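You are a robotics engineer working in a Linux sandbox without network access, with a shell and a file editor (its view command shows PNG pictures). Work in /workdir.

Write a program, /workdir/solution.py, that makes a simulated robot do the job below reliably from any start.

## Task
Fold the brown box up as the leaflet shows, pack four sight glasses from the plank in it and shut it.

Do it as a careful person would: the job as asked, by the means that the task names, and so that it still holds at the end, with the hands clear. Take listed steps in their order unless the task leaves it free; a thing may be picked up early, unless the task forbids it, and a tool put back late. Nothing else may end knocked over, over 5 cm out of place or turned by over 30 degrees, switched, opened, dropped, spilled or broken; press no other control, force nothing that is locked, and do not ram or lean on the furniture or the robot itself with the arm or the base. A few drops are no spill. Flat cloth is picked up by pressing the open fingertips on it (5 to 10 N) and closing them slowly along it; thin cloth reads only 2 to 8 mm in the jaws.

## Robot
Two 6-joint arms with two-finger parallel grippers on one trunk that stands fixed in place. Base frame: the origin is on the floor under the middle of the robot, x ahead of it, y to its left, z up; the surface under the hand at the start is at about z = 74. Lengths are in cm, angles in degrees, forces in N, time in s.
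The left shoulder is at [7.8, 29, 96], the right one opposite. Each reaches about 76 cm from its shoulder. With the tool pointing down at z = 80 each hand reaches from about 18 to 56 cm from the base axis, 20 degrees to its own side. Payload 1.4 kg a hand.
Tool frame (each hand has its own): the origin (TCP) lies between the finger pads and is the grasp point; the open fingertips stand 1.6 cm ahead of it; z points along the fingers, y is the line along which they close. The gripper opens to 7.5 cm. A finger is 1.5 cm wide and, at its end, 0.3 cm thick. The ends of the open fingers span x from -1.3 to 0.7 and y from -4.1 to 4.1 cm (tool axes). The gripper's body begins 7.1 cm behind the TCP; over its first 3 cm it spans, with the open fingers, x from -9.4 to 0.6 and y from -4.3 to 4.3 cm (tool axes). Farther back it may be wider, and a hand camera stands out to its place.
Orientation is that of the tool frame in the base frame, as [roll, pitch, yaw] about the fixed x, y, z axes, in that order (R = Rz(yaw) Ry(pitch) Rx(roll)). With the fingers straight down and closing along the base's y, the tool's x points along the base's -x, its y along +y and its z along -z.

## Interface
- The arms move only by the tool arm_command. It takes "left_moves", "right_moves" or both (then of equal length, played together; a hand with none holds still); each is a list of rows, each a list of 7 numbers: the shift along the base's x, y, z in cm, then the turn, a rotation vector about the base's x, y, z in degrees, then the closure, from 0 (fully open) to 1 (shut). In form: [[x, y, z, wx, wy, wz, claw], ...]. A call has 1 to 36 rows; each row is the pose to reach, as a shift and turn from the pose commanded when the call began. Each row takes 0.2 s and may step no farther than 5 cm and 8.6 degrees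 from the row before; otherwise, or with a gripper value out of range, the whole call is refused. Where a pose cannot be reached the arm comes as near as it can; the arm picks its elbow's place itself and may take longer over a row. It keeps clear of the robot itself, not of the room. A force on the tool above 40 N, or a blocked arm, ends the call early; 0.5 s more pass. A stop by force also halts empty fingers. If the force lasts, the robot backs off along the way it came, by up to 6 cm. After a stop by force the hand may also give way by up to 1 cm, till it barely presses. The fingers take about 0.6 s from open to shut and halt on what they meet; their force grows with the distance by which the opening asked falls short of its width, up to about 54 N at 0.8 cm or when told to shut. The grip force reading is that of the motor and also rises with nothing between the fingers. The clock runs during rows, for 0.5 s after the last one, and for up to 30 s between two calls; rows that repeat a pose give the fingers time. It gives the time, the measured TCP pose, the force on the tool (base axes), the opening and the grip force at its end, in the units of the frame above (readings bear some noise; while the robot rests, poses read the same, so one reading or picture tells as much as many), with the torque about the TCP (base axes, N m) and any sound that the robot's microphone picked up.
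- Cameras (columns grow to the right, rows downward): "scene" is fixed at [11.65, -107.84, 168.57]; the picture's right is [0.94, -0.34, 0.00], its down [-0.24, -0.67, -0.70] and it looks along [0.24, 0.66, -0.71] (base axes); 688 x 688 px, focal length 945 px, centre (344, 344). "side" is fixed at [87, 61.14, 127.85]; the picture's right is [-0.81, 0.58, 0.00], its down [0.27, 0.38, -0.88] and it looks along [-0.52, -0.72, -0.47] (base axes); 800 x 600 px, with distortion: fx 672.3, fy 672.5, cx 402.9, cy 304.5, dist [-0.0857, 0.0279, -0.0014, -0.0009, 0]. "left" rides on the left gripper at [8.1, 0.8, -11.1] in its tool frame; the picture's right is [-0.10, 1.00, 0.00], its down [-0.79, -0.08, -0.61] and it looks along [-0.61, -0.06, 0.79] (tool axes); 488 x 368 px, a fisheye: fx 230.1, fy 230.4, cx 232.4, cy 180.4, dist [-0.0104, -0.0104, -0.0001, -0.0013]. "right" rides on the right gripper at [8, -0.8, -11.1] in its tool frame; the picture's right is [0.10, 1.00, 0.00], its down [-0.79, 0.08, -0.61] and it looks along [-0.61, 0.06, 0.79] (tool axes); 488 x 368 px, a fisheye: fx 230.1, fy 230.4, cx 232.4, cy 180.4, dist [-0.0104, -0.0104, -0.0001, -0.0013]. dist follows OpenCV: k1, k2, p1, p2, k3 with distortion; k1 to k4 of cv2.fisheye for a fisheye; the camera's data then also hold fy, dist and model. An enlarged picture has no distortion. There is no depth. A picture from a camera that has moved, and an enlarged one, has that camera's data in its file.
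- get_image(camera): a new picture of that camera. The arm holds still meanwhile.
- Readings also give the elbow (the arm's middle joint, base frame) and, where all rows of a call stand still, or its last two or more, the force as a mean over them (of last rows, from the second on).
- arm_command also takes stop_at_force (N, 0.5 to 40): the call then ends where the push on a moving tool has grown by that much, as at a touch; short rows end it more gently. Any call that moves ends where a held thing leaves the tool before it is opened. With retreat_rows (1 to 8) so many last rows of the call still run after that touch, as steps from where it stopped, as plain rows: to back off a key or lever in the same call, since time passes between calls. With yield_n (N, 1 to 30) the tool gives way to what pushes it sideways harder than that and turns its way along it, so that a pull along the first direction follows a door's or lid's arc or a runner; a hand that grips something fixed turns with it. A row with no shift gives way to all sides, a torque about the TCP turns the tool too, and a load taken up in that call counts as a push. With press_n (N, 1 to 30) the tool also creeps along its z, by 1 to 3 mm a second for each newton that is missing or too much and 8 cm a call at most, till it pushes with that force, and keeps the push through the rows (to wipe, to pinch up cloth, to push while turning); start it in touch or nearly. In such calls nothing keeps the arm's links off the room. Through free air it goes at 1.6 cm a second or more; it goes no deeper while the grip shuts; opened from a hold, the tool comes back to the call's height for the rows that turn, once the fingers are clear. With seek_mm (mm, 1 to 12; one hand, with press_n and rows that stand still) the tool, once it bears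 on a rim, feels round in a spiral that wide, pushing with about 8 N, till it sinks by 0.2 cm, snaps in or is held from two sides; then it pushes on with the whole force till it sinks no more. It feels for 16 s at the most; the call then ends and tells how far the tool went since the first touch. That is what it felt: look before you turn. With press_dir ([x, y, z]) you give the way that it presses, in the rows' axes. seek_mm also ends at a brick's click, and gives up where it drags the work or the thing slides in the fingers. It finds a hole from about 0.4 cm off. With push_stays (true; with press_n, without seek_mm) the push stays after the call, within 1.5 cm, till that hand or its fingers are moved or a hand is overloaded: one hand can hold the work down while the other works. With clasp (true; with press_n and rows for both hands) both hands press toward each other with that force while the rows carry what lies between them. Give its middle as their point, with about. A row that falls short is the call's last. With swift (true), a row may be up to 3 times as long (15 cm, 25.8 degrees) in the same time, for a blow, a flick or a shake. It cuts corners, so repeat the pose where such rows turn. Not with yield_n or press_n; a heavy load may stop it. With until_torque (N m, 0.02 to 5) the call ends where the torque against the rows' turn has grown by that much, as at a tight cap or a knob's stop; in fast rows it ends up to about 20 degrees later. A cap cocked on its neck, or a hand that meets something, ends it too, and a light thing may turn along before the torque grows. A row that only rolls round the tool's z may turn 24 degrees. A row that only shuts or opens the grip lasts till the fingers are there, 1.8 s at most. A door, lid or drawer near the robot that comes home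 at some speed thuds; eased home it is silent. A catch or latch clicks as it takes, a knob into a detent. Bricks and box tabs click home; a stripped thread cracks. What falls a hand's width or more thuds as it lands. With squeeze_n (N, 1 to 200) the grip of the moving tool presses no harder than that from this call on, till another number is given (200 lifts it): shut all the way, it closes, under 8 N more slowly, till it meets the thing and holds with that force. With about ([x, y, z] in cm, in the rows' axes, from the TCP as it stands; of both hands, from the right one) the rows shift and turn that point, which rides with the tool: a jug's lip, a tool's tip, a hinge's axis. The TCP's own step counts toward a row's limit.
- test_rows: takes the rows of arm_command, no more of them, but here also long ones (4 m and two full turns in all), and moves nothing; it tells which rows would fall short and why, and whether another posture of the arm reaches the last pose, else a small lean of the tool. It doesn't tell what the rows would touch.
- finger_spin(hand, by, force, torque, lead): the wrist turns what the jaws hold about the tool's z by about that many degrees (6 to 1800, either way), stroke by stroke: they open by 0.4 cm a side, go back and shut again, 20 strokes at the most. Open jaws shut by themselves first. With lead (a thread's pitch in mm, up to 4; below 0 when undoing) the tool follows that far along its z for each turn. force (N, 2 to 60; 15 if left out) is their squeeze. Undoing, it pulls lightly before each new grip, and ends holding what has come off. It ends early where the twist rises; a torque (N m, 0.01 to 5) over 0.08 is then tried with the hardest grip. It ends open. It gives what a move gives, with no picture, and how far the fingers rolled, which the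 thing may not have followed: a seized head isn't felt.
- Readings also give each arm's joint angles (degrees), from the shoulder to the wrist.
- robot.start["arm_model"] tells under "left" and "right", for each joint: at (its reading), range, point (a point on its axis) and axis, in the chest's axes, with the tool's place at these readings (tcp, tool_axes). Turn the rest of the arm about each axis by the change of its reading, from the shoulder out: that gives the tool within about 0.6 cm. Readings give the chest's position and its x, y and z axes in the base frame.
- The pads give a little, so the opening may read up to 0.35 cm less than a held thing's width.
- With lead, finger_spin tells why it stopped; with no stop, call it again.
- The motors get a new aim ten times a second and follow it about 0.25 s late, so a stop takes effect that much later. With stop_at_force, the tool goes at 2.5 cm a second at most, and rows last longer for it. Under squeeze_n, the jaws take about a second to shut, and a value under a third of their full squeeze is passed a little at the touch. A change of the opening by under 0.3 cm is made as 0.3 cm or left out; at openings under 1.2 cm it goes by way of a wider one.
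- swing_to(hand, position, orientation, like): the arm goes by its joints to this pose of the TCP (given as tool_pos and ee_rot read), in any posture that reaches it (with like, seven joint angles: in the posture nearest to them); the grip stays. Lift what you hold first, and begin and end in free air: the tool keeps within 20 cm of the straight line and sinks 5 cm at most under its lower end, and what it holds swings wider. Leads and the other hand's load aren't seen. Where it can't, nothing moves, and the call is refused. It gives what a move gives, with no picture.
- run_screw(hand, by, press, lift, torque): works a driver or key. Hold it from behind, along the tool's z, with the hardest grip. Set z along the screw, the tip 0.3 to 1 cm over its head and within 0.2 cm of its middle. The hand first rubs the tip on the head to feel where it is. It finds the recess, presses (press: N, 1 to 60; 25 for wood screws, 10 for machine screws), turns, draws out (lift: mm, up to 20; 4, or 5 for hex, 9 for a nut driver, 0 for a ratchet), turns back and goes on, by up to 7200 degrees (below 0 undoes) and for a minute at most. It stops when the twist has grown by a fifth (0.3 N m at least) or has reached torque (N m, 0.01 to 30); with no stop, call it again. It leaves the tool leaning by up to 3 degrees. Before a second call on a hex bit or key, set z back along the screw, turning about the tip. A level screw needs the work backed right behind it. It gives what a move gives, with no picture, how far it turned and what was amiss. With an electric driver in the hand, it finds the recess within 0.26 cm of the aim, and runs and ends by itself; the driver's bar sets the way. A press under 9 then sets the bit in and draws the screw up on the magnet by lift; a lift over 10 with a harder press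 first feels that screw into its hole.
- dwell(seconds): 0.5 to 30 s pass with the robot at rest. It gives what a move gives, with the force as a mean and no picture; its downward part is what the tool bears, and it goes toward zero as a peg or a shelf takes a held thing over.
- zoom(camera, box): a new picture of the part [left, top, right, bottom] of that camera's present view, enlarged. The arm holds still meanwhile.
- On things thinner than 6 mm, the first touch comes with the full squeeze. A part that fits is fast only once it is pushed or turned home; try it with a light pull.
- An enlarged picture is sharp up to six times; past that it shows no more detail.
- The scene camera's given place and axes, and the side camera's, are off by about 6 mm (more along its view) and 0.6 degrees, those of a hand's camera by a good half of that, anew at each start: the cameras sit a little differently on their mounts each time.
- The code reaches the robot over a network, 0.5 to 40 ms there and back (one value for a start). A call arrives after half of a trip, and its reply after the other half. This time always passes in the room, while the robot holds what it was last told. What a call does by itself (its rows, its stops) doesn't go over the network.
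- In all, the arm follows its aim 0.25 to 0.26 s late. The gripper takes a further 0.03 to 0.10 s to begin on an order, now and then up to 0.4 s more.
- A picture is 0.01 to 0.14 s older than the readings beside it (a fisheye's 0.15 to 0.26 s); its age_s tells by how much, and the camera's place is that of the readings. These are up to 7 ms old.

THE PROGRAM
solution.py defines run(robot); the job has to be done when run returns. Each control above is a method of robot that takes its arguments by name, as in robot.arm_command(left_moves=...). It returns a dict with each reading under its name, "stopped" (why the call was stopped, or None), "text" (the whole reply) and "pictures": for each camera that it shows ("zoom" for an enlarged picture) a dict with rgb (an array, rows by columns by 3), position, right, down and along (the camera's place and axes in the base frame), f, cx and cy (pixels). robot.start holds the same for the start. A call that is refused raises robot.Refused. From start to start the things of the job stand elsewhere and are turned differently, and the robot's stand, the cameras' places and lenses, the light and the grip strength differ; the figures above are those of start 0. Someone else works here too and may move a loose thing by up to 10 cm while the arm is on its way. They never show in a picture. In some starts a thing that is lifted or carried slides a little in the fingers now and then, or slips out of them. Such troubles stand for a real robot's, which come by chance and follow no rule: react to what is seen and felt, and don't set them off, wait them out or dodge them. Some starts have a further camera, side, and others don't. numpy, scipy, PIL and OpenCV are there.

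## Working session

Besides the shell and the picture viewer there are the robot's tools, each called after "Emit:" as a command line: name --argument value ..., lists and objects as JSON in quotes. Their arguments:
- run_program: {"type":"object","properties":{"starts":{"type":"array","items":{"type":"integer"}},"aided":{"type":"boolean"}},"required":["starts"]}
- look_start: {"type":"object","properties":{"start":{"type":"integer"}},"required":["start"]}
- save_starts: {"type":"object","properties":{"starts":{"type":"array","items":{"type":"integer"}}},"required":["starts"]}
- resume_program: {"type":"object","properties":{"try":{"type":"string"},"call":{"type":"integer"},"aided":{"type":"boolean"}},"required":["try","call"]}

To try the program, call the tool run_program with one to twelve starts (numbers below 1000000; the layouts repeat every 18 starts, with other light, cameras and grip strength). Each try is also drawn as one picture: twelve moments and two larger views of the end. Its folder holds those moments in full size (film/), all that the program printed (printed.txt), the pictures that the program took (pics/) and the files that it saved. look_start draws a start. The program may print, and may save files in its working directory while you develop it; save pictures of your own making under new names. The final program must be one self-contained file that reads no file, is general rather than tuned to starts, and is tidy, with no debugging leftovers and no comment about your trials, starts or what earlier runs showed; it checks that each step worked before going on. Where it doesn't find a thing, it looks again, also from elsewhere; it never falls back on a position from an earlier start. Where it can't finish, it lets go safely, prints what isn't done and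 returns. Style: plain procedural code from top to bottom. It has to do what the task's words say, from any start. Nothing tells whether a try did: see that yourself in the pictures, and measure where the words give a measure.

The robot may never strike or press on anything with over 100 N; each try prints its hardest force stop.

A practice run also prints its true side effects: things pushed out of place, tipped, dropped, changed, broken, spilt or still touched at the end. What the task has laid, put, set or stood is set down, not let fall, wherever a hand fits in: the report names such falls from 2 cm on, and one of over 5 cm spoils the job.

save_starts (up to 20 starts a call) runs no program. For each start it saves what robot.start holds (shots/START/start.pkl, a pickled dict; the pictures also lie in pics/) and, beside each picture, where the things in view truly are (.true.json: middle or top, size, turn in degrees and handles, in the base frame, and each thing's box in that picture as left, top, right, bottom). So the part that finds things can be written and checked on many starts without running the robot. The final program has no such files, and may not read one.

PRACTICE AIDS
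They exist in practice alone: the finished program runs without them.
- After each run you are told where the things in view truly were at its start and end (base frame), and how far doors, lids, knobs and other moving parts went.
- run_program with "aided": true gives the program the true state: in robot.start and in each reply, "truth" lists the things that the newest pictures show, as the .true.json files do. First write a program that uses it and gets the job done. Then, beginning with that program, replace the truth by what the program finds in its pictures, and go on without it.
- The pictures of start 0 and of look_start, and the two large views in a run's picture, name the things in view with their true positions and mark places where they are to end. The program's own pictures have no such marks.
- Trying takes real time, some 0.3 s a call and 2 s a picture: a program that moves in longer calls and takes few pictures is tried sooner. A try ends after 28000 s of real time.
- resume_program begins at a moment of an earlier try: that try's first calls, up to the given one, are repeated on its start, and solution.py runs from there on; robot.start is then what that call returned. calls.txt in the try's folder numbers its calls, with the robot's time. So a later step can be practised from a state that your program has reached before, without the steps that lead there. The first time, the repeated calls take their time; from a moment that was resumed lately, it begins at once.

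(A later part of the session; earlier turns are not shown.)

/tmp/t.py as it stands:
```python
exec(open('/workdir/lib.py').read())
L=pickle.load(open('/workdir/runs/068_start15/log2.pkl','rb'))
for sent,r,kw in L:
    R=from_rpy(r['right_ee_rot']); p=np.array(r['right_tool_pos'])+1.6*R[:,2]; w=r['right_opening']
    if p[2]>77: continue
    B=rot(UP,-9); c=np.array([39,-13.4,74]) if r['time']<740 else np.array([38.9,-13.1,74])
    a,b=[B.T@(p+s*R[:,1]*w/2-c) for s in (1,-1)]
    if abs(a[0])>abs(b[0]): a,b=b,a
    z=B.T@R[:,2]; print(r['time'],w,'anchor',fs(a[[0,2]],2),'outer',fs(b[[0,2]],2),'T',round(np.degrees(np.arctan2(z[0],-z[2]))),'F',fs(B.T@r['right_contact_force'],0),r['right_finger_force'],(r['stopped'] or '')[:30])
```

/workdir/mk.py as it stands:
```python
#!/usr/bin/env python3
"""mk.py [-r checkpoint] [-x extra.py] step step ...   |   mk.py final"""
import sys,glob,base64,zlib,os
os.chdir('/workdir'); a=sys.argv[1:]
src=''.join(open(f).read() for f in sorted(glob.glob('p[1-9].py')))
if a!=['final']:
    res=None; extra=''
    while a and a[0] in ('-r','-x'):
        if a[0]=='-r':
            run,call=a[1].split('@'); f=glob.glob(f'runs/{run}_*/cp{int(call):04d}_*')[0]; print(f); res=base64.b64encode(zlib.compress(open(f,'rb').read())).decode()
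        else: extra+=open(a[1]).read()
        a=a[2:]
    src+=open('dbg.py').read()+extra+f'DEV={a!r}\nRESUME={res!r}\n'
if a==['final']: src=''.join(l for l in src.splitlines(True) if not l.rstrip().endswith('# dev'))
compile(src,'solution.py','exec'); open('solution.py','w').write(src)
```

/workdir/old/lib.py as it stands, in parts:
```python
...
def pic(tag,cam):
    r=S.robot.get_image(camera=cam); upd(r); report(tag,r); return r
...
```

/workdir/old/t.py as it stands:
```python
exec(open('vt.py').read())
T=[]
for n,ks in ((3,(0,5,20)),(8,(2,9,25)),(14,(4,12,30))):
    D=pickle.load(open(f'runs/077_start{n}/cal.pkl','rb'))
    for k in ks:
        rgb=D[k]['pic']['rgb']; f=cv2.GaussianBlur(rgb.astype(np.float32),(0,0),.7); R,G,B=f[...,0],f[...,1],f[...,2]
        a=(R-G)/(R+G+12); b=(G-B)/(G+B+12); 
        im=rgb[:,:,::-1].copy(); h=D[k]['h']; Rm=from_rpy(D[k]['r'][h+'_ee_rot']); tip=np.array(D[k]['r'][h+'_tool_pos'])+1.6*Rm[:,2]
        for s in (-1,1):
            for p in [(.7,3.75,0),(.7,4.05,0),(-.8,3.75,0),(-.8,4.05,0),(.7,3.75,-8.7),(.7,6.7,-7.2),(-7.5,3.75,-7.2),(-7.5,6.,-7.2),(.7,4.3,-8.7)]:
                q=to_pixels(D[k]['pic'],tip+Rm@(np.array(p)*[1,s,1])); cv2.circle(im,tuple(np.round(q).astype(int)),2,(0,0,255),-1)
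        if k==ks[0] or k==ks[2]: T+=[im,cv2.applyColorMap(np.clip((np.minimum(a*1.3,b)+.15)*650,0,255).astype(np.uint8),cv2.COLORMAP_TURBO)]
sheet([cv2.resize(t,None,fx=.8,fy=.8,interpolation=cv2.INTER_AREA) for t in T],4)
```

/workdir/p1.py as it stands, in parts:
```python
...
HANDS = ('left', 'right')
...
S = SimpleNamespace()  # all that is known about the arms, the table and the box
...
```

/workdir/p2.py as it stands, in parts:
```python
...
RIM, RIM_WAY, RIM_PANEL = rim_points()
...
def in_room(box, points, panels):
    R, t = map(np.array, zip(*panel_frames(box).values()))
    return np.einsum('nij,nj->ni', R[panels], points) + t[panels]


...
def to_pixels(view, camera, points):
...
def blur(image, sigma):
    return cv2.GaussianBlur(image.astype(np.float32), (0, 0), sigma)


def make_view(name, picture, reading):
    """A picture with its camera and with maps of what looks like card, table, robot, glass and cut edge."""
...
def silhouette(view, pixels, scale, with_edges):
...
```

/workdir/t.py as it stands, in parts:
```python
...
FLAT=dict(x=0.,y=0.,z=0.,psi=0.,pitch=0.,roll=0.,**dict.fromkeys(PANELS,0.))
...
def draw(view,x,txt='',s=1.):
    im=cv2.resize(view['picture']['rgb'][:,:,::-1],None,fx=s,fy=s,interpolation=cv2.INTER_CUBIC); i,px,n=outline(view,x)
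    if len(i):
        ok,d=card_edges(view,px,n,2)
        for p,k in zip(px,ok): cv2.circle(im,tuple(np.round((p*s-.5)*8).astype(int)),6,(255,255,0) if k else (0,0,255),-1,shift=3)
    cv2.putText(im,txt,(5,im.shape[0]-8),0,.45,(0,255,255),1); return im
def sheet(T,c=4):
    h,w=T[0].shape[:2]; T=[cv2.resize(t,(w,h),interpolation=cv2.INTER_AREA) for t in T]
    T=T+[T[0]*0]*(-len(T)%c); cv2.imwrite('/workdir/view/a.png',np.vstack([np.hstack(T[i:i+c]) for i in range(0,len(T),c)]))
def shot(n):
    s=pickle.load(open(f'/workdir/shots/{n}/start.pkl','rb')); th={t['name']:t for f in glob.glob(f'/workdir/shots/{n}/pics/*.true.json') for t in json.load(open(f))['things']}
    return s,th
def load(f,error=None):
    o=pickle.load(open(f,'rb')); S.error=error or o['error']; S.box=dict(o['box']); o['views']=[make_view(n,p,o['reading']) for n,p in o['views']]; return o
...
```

```bash
cd /workdir; cat dd.sh dry.py dry_extra.py; cat t.py; ls runs | tail -15
```

```text
#!/bin/bash
export OMP_NUM_THREADS=1 OPENBLAS_NUM_THREADS=1; cd /workdir; s=$1; shift; n=$#; a="${@:1:$((n/2))}"; b="${@:$((n/2+1))}"
python3 dry.py "$s" $a > /tmp/d1 2>&1 & python3 dry.py "$s" $b > /tmp/d2 2>&1; wait; cat /tmp/d1 /tmp/d2 | cut -c1-330 | awk '/^ /{k=$1 $4; if(s[k]++<1) print; next} {delete s; print}'
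"""dry.py 'steps' starts... : kinematic dry run"""
exec(open('/workdir/t.py').read())
import traceback
def fs(v,n=1): return ' '.join(f'{x:.{n}f}' for x in v)
for f in sorted(glob.glob('p[4-9].py')): exec(compile(open(f).read(),f,'exec'))
def where(): return ' '.join(f'{f.name}:{f.lineno}' for f in traceback.extract_stack() if f.filename[:2] in ('p4','p5','p6','p7'))
worst={}
class Fake:
    class Refused(Exception): pass
    def __init__(s,start): s.start=start; s.r={k:v for k,v in start.items() if k not in ('pictures','arm_model')}; s.r['stopped']=None
    def arm_command(s,**k):
        q={}
        for h in HANDS:
            p,R=read_pose(h,s.r); m=k.get(h+'_moves')
            if not m: continue
            m=np.array(m); Rs=from_rotvec(m[:,3:6])@R; tcp=p-1.6*R[:,2]+m[:,:3]; q[h]=solve(h,tcp+1.6*Rs[...,2],Rs,0)
            s.r[h+'_tool_pos']=list(tcp[-1]); s.r[h+'_ee_rot']=list(Rotation.from_matrix(Rs[-1]).as_euler('xyz',degrees=True)); s.r[h+'_opening']=max(OPEN*(1-m[-1,6]),.5); s.r[h+'_finger_force']=0
            w=where(); a=worst.setdefault((w,h),[9,9,0]); rr=reach_room(h,q[h]); a[2]=q[h][np.argmin(rr)] if rr.min()<a[0] else a[2]; a[0]=min(a[0],rr.min()); a[1]=min(a[1],arm_gap(h,q[h],OPEN*(1-m[:,6].mean())).min())
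        return dict(s.r)
    def dwell(s,**k): return dict(s.r)
def see(*a,**k): return []
def peek(*a): pass
def show(*a): pass
def touch_down(hand): move(hand,dict(p=S.aim[hand]['p']-UP))
def press(hand,n,tries=0): move(hand,dict(F=n*UP)); S.heard+='click click'
def trim(*a): pass
def keep_pressing(hand,n): return n*UP
def load_centre(h): return ZERO
_pw,_bw=prise_wall,bend_wall
def prise_wall(s,e): _pw(s,e); S.box[SIDES[s]]=15; S.box['x']-=s
def bend_wall(s,e,d): _bw(s,e,d); S.box[SIDES[s]]+=33; S.box['x']-=s
_print=print
exec(open('dry_extra.py').read())
for n in sys.argv[2:]:
    st,th=shot(n); t=th['brown box']; S.error={n:np.zeros(15) for n in (*HANDS,'scene','side')}
    views=[make_view(k,p,st) for k,p in st['pictures'].items()]
    begin(Fake(st)); S.box.update(x=t['centre'][0],y=t['centre'][1],z=0.,psi=t['yaw']%360-180); map_table(views); TH=th
    real=glob.glob(f'runs/*_start{n}/cp*calibrate*')
    if real: s=pickle.load(open(sorted(real)[-1],'rb'))[0]; S.clear,S.edge=s['clear'],s['edge']
    else:
        cells=np.stack([*np.indices(MAP_SHAPE)*MAP_STEP+MAP_ORIGIN[:,None,None]],-1); gl=[t['centre'][:2] for f in glob.glob(f'shots/{n}/pics/*.true.json') for t in json.load(open(f))['things'] if t['name']=='sight glass']
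        pl=[t['centre'][:2] for f in glob.glob(f'shots/{n}/pics/*.true.json') for t in json.load(open(f))['things'] if 'plug' in t['name']]
        d=cdist(cells.reshape(-1,2),gl).min(1)-4.5
        if pl: d=np.minimum(d,cdist(cells.reshape(-1,2),pl).min(1)-1)
        d=np.minimum(d,S.edge+39-cells[...,0].ravel())
        S.clear=np.float32(d.clip(0).reshape(MAP_SHAPE))
    worst.clear(); out=[]; print=lambda *a,**k:out.extend(a) if type(a[0])==list or a[0] in FLAPS else 0
    park('right')
    for step in sys.argv[1].split(';'):
        try: exec(step)
        except Trouble as e: out.append(f'TROUBLE {e} {[f"{f.name}:{f.lineno}" for f in traceback.extract_tb(e.__traceback__)][2:]}'); break
        out.append(fs([S.box[k] for k in ('x','y','psi')],0)+' |')
    print=_print; print(n,'edge',S.edge,*out)
    for (w,h),a in worst.items():
        if a[0]<1.5 or a[1]<.8: print('     ',h[0],fs(a[:2]),w,'q',fs(a[2],0))
def glass_truth(*a): pass
def glass_near(hand,foot): return foot
def holds_glass(h): return True
def dry_pack():
    G={tuple(t['centre']) for f in glob.glob(f'shots/{n}/pics/*.true.json') for t in json.load(open(f))['things'] if t['name']=='sight glass'}
    for g,place in zip(sorted(map(np.array,G),key=lambda g:norm(g-BASE['left'])),PLACES):
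        watch('left', point(0, 6, 2), (110, 125, 140, 95), (65, 55), (36, 42)); carry_glass(g-UP,place)
def skip():
    S.box.update({name: 90. for name in PANELS if 'ear' in name or name in ('far','near','front','top','inner')}); S.box.update(free_place(max(38,S.edge+11),-12,-8)); S.box.update({'far wing':95,'near wing':95,'tuck':55,'back':24}); stand_by('left'); stand_by('right')
import glob,pickle,json,time,sys
for f in ('p1.py','p2.py','p3.py'): exec(compile(open('/workdir/'+f).read(),f,'exec'))
np.set_printoptions(precision=2,suppress=True,linewidth=170)
S.error={n:np.zeros(15) for n in (*HANDS,'scene')}
FLAT=dict(x=0.,y=0.,z=0.,psi=0.,pitch=0.,roll=0.,**dict.fromkeys(PANELS,0.))
def fs(v,n=1): return ' '.join(f'{x:.{n}f}' for x in v)
def draw(view,x,txt='',s=1.):
    im=cv2.resize(view['picture']['rgb'][:,:,::-1],None,fx=s,fy=s,interpolation=cv2.INTER_CUBIC); i,px,n=outline(view,x)
    if len(i):
        ok,d=card_edges(view,px,n,2)
        for p,k in zip(px,ok): cv2.circle(im,tuple(np.round((p*s-.5)*8).astype(int)),6,(255,255,0) if k else (0,0,255),-1,shift=3)
    cv2.putText(im,txt,(5,im.shape[0]-8),0,.45,(0,255,255),1); return im
def sheet(T,c=4):
    h,w=T[0].shape[:2]; T=[cv2.resize(t,(w,h),interpolation=cv2.INTER_AREA) for t in T]
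    T=T+[T[0]*0]*(-len(T)%c); cv2.imwrite('/workdir/view/a.png',np.vstack([np.hstack(T[i:i+c]) for i in range(0,len(T),c)]))
def shot(n):
    s=pickle.load(open(f'/workdir/shots/{n}/start.pkl','rb')); th={t['name']:t for f in glob.glob(f'/workdir/shots/{n}/pics/*.true.json') for t in json.load(open(f))['things']}
    return s,th
def load(f,error=None):
    o=pickle.load(open(f,'rb')); S.error=error or o['error']; S.box=dict(o['box']); o['views']=[make_view(n,p,o['reading']) for n,p in o['views']]; return o
def load_cp(f):
    s,d=pickle.load(open(f,'rb')); vars(S).update(s); return d
076_start15
077_start14
077_start15
077_start3
077_start8
078_start3
078_start8
079_start15
079_start17
079_start3
079_start4
080_start15
080_start17
080_start9
900_x
```

```bash
cd /workdir && ./mk.py "calibrate()" "raise_side_walls()" && echo ok
```

```text
ok
```

Emit:
run_program --starts '[15,9]' --aided true

```text
start 15: the program ran to its end; ended at 529 s after 537 calls; force stops 2, the hardest at 46 N; side effects: none; picture: runs/081_start15/film.png
truly, at the start (base frame, cm): brown box middle [43.7, -16.9, 74.1], turned -174.0 degrees; sight glass middle [48.5, 8.7, 75.8], turned 80.0 degrees; brown box inside top [43.7, -17.1, 74.3], turned -174.0 degrees; sight glass middle [32.5, 8.7, 75.8], turned 0.0 degrees; sight glass middle [56.5, 8.7, 75.8], turned 120.0 degrees; sight glass middle [40.5, 8.7, 75.8], turned 40.0 degrees; plank middle [44.5, 8.7, 74.4], turned -90.0 degrees; brown box right side middle [33.4, -18.0, 74.1], turned to 0.0 degrees (shut 90.0, open 0.0); brown box right front ear middle [32.3, -7.0, 74.1], turned to -0.0 degrees (shut 90.0, open 0.0); brown box inner wall middle [42.1, -1.3, 74.1], turned to 0.0 degrees (shut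 90.0, open 0.0); brown box wall top middle [42.3, -3.7, 74.1], turned to -0.0 degrees (shut 90.0, open 0.0); brown box front wall middle [42.6, -6.2, 74.1], turned to -0.0 degrees (shut 90.0, open 0.0); brown box right back ear middle [34.5, -28.7, 74.1], turned to 0.0 degrees (shut 90.0, open 0.0); brown box back wall middle [44.8, -27.7, 74.1], turned to -0.0 degrees (shut 90.0, open 0.0); brown box left front ear middle [52.8, -4.9, 74.1], turned to -0.0 degrees (shut 90.0, open 0.0); duster middle [64.8, 21.9, 76.0], its own corners [[53.0, 22.4, 74.1], [65.1, 27.8, 74.1], [76.0, 13.9, 76.5], [72.8, 23.3, 75.8]], 21% lying open
truly, at the end (base frame, cm): brown box middle [37.5, -17.5, 74.1], turned 177.0 degrees; sight glass middle [48.5, 8.7, 75.8], turned 80.0 degrees; brown box inside top [37.5, -17.6, 74.3], turned 177.0 degrees; sight glass middle [32.5, 8.7, 75.8], turned 0.0 degrees; sight glass middle [56.5, 8.7, 75.8], turned 120.0 degrees; sight glass middle [40.5, 8.7, 75.8], turned 40.0 degrees; brown box left side middle [45.9, -17.9, 76.3], turned to 81.5 degrees (shut 90.0, open 0.0); brown box left back ear middle [45.4, -28.7, 76.3], turned to -0.5 degrees (shut 90.0, open 0.0); brown box back wall middle [36.9, -28.3, 74.2], turned to 0.1 degrees (shut 90.0, open 0.0); brown box left front ear middle [46.5, -6.9, 76.3], turned to -0.1 degrees (shut 90.0, open 0.0); brown box right side middle [29.1, -17.0, 76.3], turned to 83.6 degrees (shut 90.0, open 0.0); brown box front wall middle [38.0, -6.7, 74.2], turned to 0.1 degrees (shut 90.0, open 0.0); brown box right back ear middle [28.4, -27.8, 76.3], turned to -3.0 degrees (shut 90.0, open 0.0); brown box wall top middle [38.2, -4.2, 74.2], turned to -0.0 degrees (shut 90.0, open 0.0); brown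 box left lid wing middle [45.7, -39.3, 74.2], turned to 0.2 degrees (shut 90.0, open 0.0); brown box lid middle [36.4, -38.6, 74.2], turned to -0.2 degrees (shut 90.0, open 0.0)
truly, parts that move: brown box right side turns from 90 (shut) to 0 (open) degrees: 0 at the start, 0 to 144 on the way, 83.6 at the end; brown box right front ear turns from 90 (shut) to 0 (open) degrees: -0 at the start, -22.6 to -0 on the way, -7.6 at the end; brown box inner wall turns from 90 (shut) to 0 (open) degrees: 0 at the start, 0 to 0 on the way, 0 at the end; brown box wall top turns from 90 (shut) to 0 (open) degrees: -0 at the start, -0 to -0 on the way, -0 at the end; brown box front wall turns from 90 (shut) to 0 (open) degrees: -0 at the start, -0.1 to 0.8 on the way, 0.1 at the end; brown box right back ear turns from 90 (shut) to 0 (open) degrees: 0 at the start, -22.7 to 30.4 on the way, -3 at the end; brown box back wall turns from 90 (shut) to 0 (open) degrees: -0 at the start, -2.2 to 5.6 on the way, 0.1 at the end; brown box left front ear turns from 90 (shut) to 0 (open) degrees: -0 at the start, -7.5 to 0.6 on the way, -0.1 at the end
be 10(0)
   STOP 254 stopped in row 2 (right hand): the force on the tool passed  raise_side_walls:1155 raise_wall:1144 bend_wall:1117
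== see raise_wall:1149 #258 t268 box 40.1 -17.5 12 (e -0.48 -0.03 -0.8) N 59(63) Nbe 9(0)
== see approach:954 #264 t271 box 40.1 -17.5 12 (e -0.45 -0.09 -0.8) Nbe 9(0)
bend 62 gap 4.5 w 5.09 3.78/21 2.62/17 1.72/21 2.09/22 == held #289 t303 box 41.3 -17.2 11 (e -1.65 -0.39 0.2) N 124 Nbe 1
== see raise_wall:1149 #293 t306 box 41.3 -17.2 11 (e -0.56 -0.07 -0.3) N 69(73) Nbe 7(0)
== see approach:954 #299 t310 box 41.3 -17.2 11 (e -0.42 -0.04 -0.2) Nbe 7(0)
== see drag_blank:1039 #318 t326 box 38.6 -17.7 12 (e -0.37 -0.03 0.2) Nbe 7(0)
== see approach:954 #325 t330 box 38.6 -17.7 12 (e -0.50 -0.04 0.0) Nbe 7(0)
bend 72 gap 4.5 w 5.08 3.7/22 2.74/22 2.12/20 2.09/21 == held #353 t364 box 38.9 -17.5 12 (e -0.80 -0.24 0.0) N 144 Nfe -23 Nbe -23
== see raise_wall:1149 #357 t367 box 38.9 -17.5 12 (e -0.59 -0.17 0.0) N 86(89) Nfe -8(0) Nbe -3(0)
== see approach:954 #364 t371 box 38.9 -17.5 12 (e -0.51 -0.13 0.1) Nfe -8(0)
== see approach:954 #372 t378 box 38.9 -17.5 12 (e -0.42 -0.24 0.2) Nfe -8(0)
  pinch r -8.10 -2.13 1.53 |e 0.2 -0.1 0.1 |r -0 -0 -0 |F -1 0 -0 | 0.22 52.8
== see shift_box:1051 #386 t392 box 40.3 -17.8 -3 (e -0.44 -0.09 -0.4) Nfe -8(0)
== see approach:954 #393 t398 box 40.3 -17.8 -3 (e -0.29 -0.34 -0.4)
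prise level -2.2 w 7.09 g 13.3 7.02/26 6.65/23 3.52/24
== see raise_wall:1149 #424 t427 box 39.9 -17.7 -4 (e -0.22 -0.23 0.4) F 7(13) Fbe 8(0)
== see approach:954 #431 t432 box 39.9 -17.7 -4 (e -0.21 -0.20 0.2) Fbe 8(0)
bend 12 gap 2.4 w 7.0 6.88/20 6.02/20 5.02/20 == held #450 t449 box 39.6 -17.6 -3 (e 0.09 -0.30 -0.8) F 52
== see raise_wall:1149 #454 t451 box 39.5 -17.6 -3 (e -0.24 -0.27 -0.6) F 24(25) Fbe 8(0)
== see approach:954 #460 t455 box 39.5 -17.6 -3 (e -0.32 -0.23 -0.6) Fbe 8(0)
   STOP 480 stopped in row 2 (right hand): the force on the tool passed  raise_side_walls:1158 raise_wall:1144 bend_wall:1123
== see raise_wall:1149 #484 t478 box 37.9 -17.5 -3 (e -0.25 -0.16 -0.4) F 32(31) Fbe 8(0)
== see approach:954 #491 t482 box 37.9 -17.5 -3 (e -0.36 -0.16 -0.5) Fbe 8(0)
bend 33 gap 2.9 w 3.4 2.63/21 2.36/20 1.43/17 1.42/20 == held #527 t523 box 37.5 -17.5 -3 (e 0.04 -0.16 -0.5) F 138 Ffe -8 Fbe -8
== see raise_wall:1149 #531 t526 box 37.5 -17.5 -3 (e -0.38 -0.14 -0.2) F 82(80) Ffe -0(0) Fbe -0(0)
== see approach:954 #537 t529 box 37.5 -17.5 -3 (e -0.40 -0.13 -0.2)
-- raise_side_walls() done #537 t529 cpu 14

start 9: the program ran to its end; ended at 128 s after 87 calls; force stops 0; side effects: none; picture: runs/081_start9/film.png
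truly, at the start (base frame, cm): brown box middle [41.7, -21.9, 74.1], turned 148.0 degrees; sight glass middle [36.9, 3.8, 75.8], turned 38.0 degrees; brown box inside top [41.6, -22.0, 74.3], turned 148.0 degrees; sight glass middle [28.9, 4.0, 75.8], turned -2.0 degrees; sight glass middle [52.8, 3.3, 75.8], turned 118.0 degrees; sight glass middle [44.8, 3.6, 75.8], turned 78.0 degrees; plank middle [40.8, 3.7, 74.4], turned -92.0 degrees; brown box right side middle [32.9, -16.4, 74.1], turned to 0.0 degrees (shut 90.0, open 0.0); brown box right back ear middle [27.3, -25.6, 74.1], turned to 0.0 degrees (shut 90.0, open 0.0); brown box right front ear middle [38.8, -7.1, 74.1], turned to -0.0 degrees (shut 90.0, open 0.0); brown box back wall middle [35.9, -31.1, 74.1], turned to -0.0 degrees (shut 90.0, open 0.0); brown box front wall middle [47.4, -12.7, 74.1], turned to -0.0 degrees (shut 90.0, open 0.0); brown box wall top middle [48.7, -10.6, 74.1], turned to 0.0 degrees (shut 90.0, open 0.0); brown box inner wall middle [50.0, -8.5, 74.1], turned to 0.0 degrees (shut 90.0, open 0.0); brown box right lid wing middle [22.4, -35.1, 74.1], turned to 0.0 degrees (shut 90.0, open 0.0); duster middle [59.8, 16.9, 76.0], its own corners [[48.0, 17.4, 74.1], [60.1, 22.8, 74.1], [71.0, 8.9, 76.5], [67.8, 18.3, 75.8]], 21% lying open
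truly, at the end (base frame, cm): brown box middle [41.5, -21.6, 74.1], turned 148.0 degrees; sight glass middle [36.9, 3.8, 75.8], turned 38.0 degrees; brown box inside top [41.4, -21.7, 74.3], turned 148.0 degrees; sight glass middle [28.9, 4.0, 75.8], turned -2.0 degrees; sight glass middle [52.8, 3.3, 75.8], turned 118.0 degrees; sight glass middle [44.8, 3.6, 75.8], turned 78.0 degrees; brown box back wall middle [35.8, -30.8, 74.2], turned to 0.1 degrees (shut 90.0, open 0.0); brown box left side middle [50.2, -27.0, 74.2], turned to 0.0 degrees (shut 90.0, open 0.0); brown box right side middle [32.7, -16.1, 74.2], turned to 0.1 degrees (shut 90.0, open 0.0); brown box front wall middle [47.2, -12.4, 74.2], turned to 0.0 degrees (shut 90.0, open 0.0); brown box left back ear middle [44.5, -36.1, 74.2], turned to 0.1 degrees (shut 90.0, open 0.0); brown box right back ear middle [27.0, -25.3, 74.2], turned to 0.1 degrees (shut 90.0, open 0.0); brown box wall top middle [48.5, -10.3, 74.2], turned to -0.0 degrees (shut 90.0, open 0.0); brown box left front ear middle [56.0, -17.6, 74.2], turned to 0.0 degrees (shut 90.0, open 0.0); brown box right front ear middle [38.5, -6.8, 74.2], turned to 0.0 degrees (shut 90.0, open 0.0); brown box inner wall middle [49.8, -8.2, 74.2], turned to -0.0 degrees (shut 90.0, open 0.0)
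truly, parts that move: brown box right side turns from 90 (shut) to 0 (open) degrees: 0 at the start, 0 to 0.7 on the way, 0.1 at the end; brown box right back ear turns from 90 (shut) to 0 (open) degrees: 0 at the start, 0 to 0.1 on the way, 0.1 at the end; brown box right front ear turns from 90 (shut) to 0 (open) degrees: -0 at the start, -0 to -0 on the way, 0 at the end; brown box back wall turns from 90 (shut) to 0 (open) degrees: -0 at the start, -0 to 0.1 on the way, 0.1 at the end; brown box front wall turns from 90 (shut) to 0 (open) degrees: -0 at the start, -0 to -0 on the way, 0 at the end; brown box wall top turns from 90 (shut) to 0 (open) degrees: 0 at the start, 0 to 0 on the way, -0 at the end; brown box inner wall turns from 90 (shut) to 0 (open) degrees: 0 at the start, 0 to 0 on the way, -0 at the end; brown box right lid wing turns from 90 (shut) to 0 (open) degrees: 0 at the start, 0 to 0 on the way, 0 at the end
-- calibrate() done #42 t74 cpu 10
== see approach:954 #52 t89 box 41.7 -21.9 -32 (e 0.69 -0.12 -0.6) N 0(30)
bend 30 gap 2.8 w 7.1 5.4/19 3.26/16 1.27/20 1.13/22 == held #73 t116 box 41.5 -21.6 -32 (e 0.89 -0.42 -0.6)
== see raise_wall:1149 #79 t120 box 41.5 -21.6 -32 (e 0.83 -0.12 -0.5) N 0(28)
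TROUBLE the box is not to be seen as it should be ['raise_side_walls:1155', 'raise_wall:1137', 'drag_blank:1030', 'approach:954', 'see:1603', 'see:657']
== end #87 t126 box 41.5 -21.6 -32 (e 0.83 -0.12 -0.5)
```

```bash
cd /workdir && ls runs/081_start9 | head -30 && cat > x1.py <<'E'
exec(open('/workdir/t.py').read())
T=[]
for f in sys.argv[1:]:
    o=load(f); x=dict(S.box,**{k:v for k,v in o['true'].items() if k!='tilt'})
    print(f,o['where'],{k:round(v,1) for k,v in S.box.items() if v},o['true'])
    for v in o['views']: T.append(draw(v,S.box,v['name']+' '+f[-8:],1.3))
sheet(T,2)
E
python3 x1.py runs/081_start9/look0052.pkl runs/081_start9/look0087.pkl 2>&1 | tail
```

```text
calls.txt
cp0042_calibrate.pkl
film
film.png
look0002.pkl
look0006.pkl
look0009.pkl
look0012.pkl
look0015.pkl
look0018.pkl
look0021.pkl
look0025.pkl
look0028.pkl
look0031.pkl
look0034.pkl
look0037.pkl
look0040.pkl
look0042.pkl
look0050.pkl
look0052.pkl
look0077.pkl
look0079.pkl
look0084.pkl
look0086.pkl
pics
printed.txt
solution.py
trace.txt
runs/081_start9/look0052.pkl raise_side_walls:1155 raise_wall:1138 stand_over:1073 approach:954 see:1603 see:653 look:1599 {'x': np.float64(42.5), 'y': np.float64(-22.0), 'psi': np.float64(-32.5)} {'x': 41.7, 'y': -21.9, 'psi': -32.0, 'tilt': 0, 'far': 0.0, 'near': 0.0, 'far back ear': 0.0, 'near back ear': 0.0, 'back': -0.0, 'lid': 0.0, 'tuck': 0.0, 'far wing': 0.0, 'near wing': 0.0}
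Traceback (most recent call last):
  File "/workdir/x1.py", line 4, in <module>
    o=load(f); x=dict(S.box,**{k:v for k,v in o['true'].items() if k!='tilt'})
  File "<string>", line 20, in load
FileNotFoundError: [Errno 2] No such file or directory: 'runs/081_start9/look0087.pkl'
```

```bash
cd /workdir && python3 x1.py runs/081_start9/look0050.pkl runs/081_start9/look0077.pkl 2>&1 | tail
```

```text
runs/081_start9/look0050.pkl raise_side_walls:1155 raise_wall:1138 stand_over:1073 approach:954 see:1603 see:650 look:1599 {'x': np.float64(42.5), 'y': np.float64(-22.0), 'psi': np.float64(-32.5)} {'x': 41.7, 'y': -21.9, 'psi': -32.0, 'tilt': 0, 'far': 0.0, 'near': 0.0, 'far back ear': 0.0, 'near back ear': 0.0, 'back': -0.0, 'lid': 0.0, 'tuck': 0.0, 'far wing': 0.0, 'near wing': 0.0}
runs/081_start9/look0077.pkl raise_side_walls:1155 raise_wall:1149 see:1603 see:650 look:1599 {'x': np.float64(42.4), 'y': np.float64(-22.0), 'psi': np.float64(-32.6), 'near': np.float64(30.0)} {'x': 41.5, 'y': -21.6, 'psi': -32.0, 'tilt': 0, 'far': 0.0, 'near': 0.1, 'near front ear': 0.0, 'far back ear': 0.1, 'near back ear': 0.1, 'front': 0.0, 'top': -0.0, 'inner': -0.0, 'back': 0.1, 'near wing': 0.0}
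```

View /workdir/view/a.png

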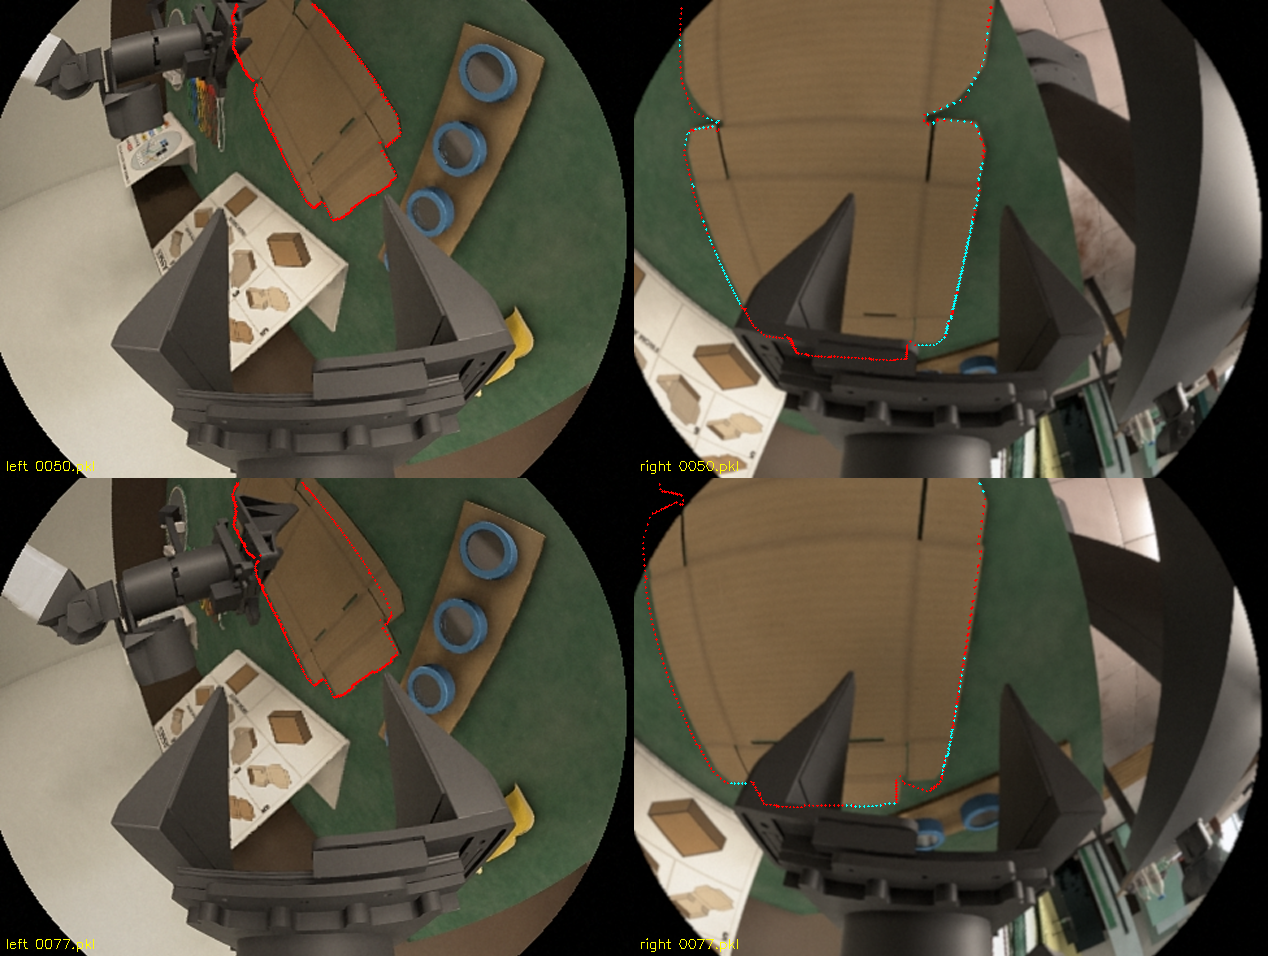

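```bash
cd /workdir && cat > x2.py <<'E'
exec(open('/workdir/t.py').read())
T=[]
for f in sys.argv[1:]:
    o=load(f)
    for v in o['views']:
        im=v['picture']['rgb']; print(v['name'],np.median(im[290:340,200:270],(0,1)))
        m=np.stack([v['blind']*255,v['table']*255,np.clip(v['brown']*200,0,255)],-1).astype(np.uint8)
        T+= [im[:,:,::-1].copy(),m]
sheet(T,2)
E
python3 x2.py runs/081_start9/look0050.pkl
```

```text
left [72. 61. 53.]
right [46. 42. 38.]
```

View /workdir/view/a.png

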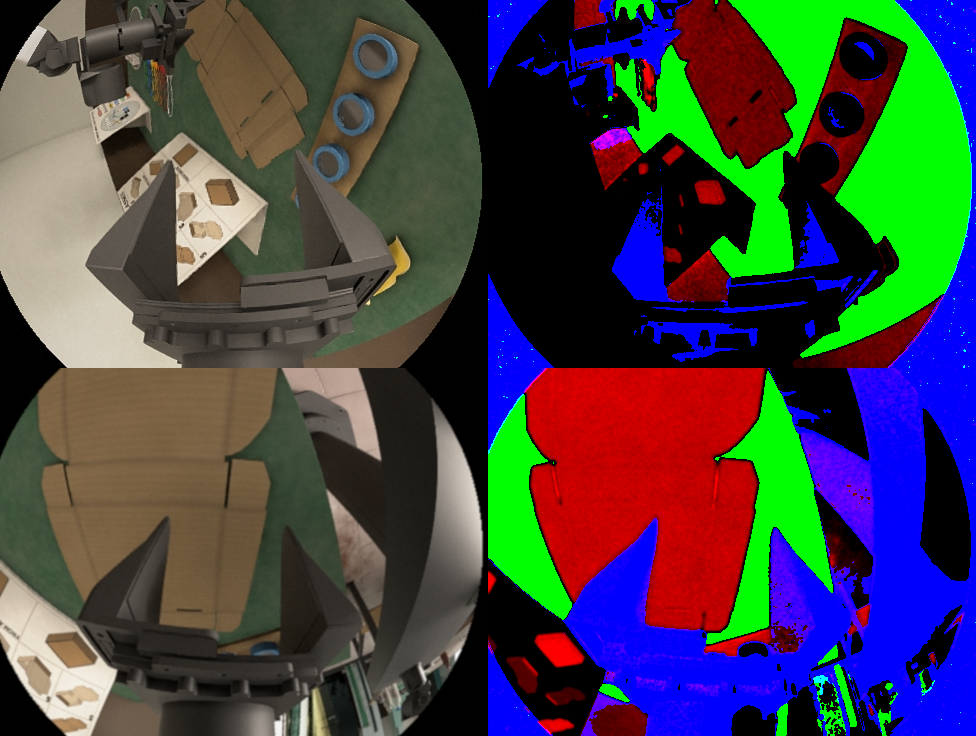

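```bash
cd /workdir && ls shots | tr '\n' ' ' && cat > x3.py <<'E'
exec(open('/workdir/t.py').read())
rows=[]
def stats(name,pic,reading,x,tag):
    v=make_view(name,pic,reading); rgb=blur(pic['rgb'],.7); r,g,b=np.moveaxis(rgb,-1,0)
    m=cv2.erode(silhouette(v,to_pixels(v,v['camera'],in_room(x,RIM,RIM_PANEL)),1,False),np.ones((9,9)))>0
    m&=(r>1.12*g)&(g>1.1*b)
    t=(g>1.12*r)&(g>1.04*b)&(g>25)
    if m.sum()<300 or t.sum()<300: return
    c=np.median(rgb[m],0); tt=np.median(rgb[t],0); gr=np.median(rgb[290:340,200:270],(0,1))
    rows.append((tag,name,*np.log(tt[[0,2]]/tt[1]),*np.log(c[[0,2]]/c[1]),*np.log(gr[[0,2]]/gr[1]),c[1],tt[1],t.sum()))
for n in sorted(os.listdir('shots'),key=int):
    st,th=shot(n); t=th['brown box']; x=dict(FLAT,x=t['centre'][0],y=t['centre'][1],psi=t['yaw']%360-180)
    S.error={k:np.zeros(15) for k in (*HANDS,'scene','side')}
    for k,p in st['pictures'].items():
        if k!='side': stats(k,p,st,x,'s'+n)
for f in sorted(glob.glob('runs/08*/look*.pkl'))[::3]:
    o=pickle.load(open(f,'rb')); S.error=o['error']
    if o['box']['z']<-1: continue
    for k,p in o['views']: stats(k,p,o['reading'],o['box'],f[5:16])
import collections
for name in ('scene','left','right'):
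    a=np.array([r[2:] for r in rows if r[1]==name]); print(name,len(a))
    for lab,d in (('table',a[:,0:2]),('card',a[:,2:4]),('grip',a[:,4:6]),('card-table',a[:,2:4]-a[:,0:2]),('card-grip',a[:,2:4]-a[:,4:6]),('table-grip',a[:,0:2]-a[:,4:6])): print('  ',lab,d.mean(0),d.std(0),d.min(0),d.max(0))
    print('   bright',np.percentile(a[:,6],[0,50,100]),np.percentile(a[:,7],[0,50,100]),np.percentile(a[:,6]/a[:,7],[0,50,100]),a[:,8].min())
E
sed -i 's/^import glob/import os,glob/' t.py; python3 x3.py
```

```text
0 1 10 11 12 13 14 15 16 17 2 3 4 5 6 7 8 9 scene 20
   table [-0.26 -0.27] [0.03 0.03] [-0.3  -0.31] [-0.2 -0.2]
   card [ 0.19 -0.34] [0.02 0.03] [ 0.15 -0.38] [ 0.23 -0.27]
   grip [-0.15 -0.25] [0.14 0.08] [-0.32 -0.36] [ 0.17 -0.04]
   card-table [ 0.45 -0.07] [0.01 0.  ] [ 0.43 -0.08] [ 0.47 -0.06]
   card-grip [ 0.35 -0.09] [0.14 0.08] [ 0.01 -0.31] [ 0.49 -0.  ]
   table-grip [-0.11 -0.02] [0.14 0.08] [-0.44 -0.23] [0.02 0.07]
   bright [ 80.45 115.32 154.46] [ 64.96  91.96 122.92] [1.17 1.24 1.26] 52950.0
left 44
   table [-0.25 -0.27] [0.03 0.05] [-0.33 -0.42] [-0.18 -0.18]
   card [ 0.2  -0.34] [0.04 0.05] [ 0.13 -0.48] [ 0.29 -0.26]
   grip [ 0.03 -0.05] [0.04 0.04] [-0.04 -0.14] [0.17 0.03]
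   card-table [ 0.45 -0.08] [0.01 0.01] [ 0.43 -0.1 ] [ 0.49 -0.06]
   card-grip [ 0.17 -0.3 ] [0.02 0.02] [ 0.08 -0.34] [ 0.18 -0.22]
   table-grip [-0.28 -0.22] [0.02 0.02] [-0.38 -0.27] [-0.25 -0.15]
   bright [ 70.32  94.32 138.76] [ 56.04  82.2  113.35] [1.01 1.17 1.43] 14621.0
right 44
   table [-0.24 -0.27] [0.02 0.03] [-0.29 -0.36] [-0.19 -0.2 ]
   card [ 0.21 -0.34] [0.02 0.03] [ 0.14 -0.43] [ 0.24 -0.28]
   grip [ 0.04 -0.08] [0.03 0.05] [-0.03 -0.21] [0.09 0.01]
   card-table [ 0.45 -0.07] [0.01 0.01] [ 0.42 -0.09] [ 0.47 -0.06]
   card-grip [ 0.16 -0.27] [0.01 0.04] [ 0.14 -0.32] [ 0.19 -0.18]
   table-grip [-0.28 -0.2 ] [0.02 0.04] [-0.32 -0.25] [-0.26 -0.1 ]
   bright [ 76.62 108.44 144.65] [ 62.17  90.86 114.72] [1.05 1.22 1.33] 18426.0
```

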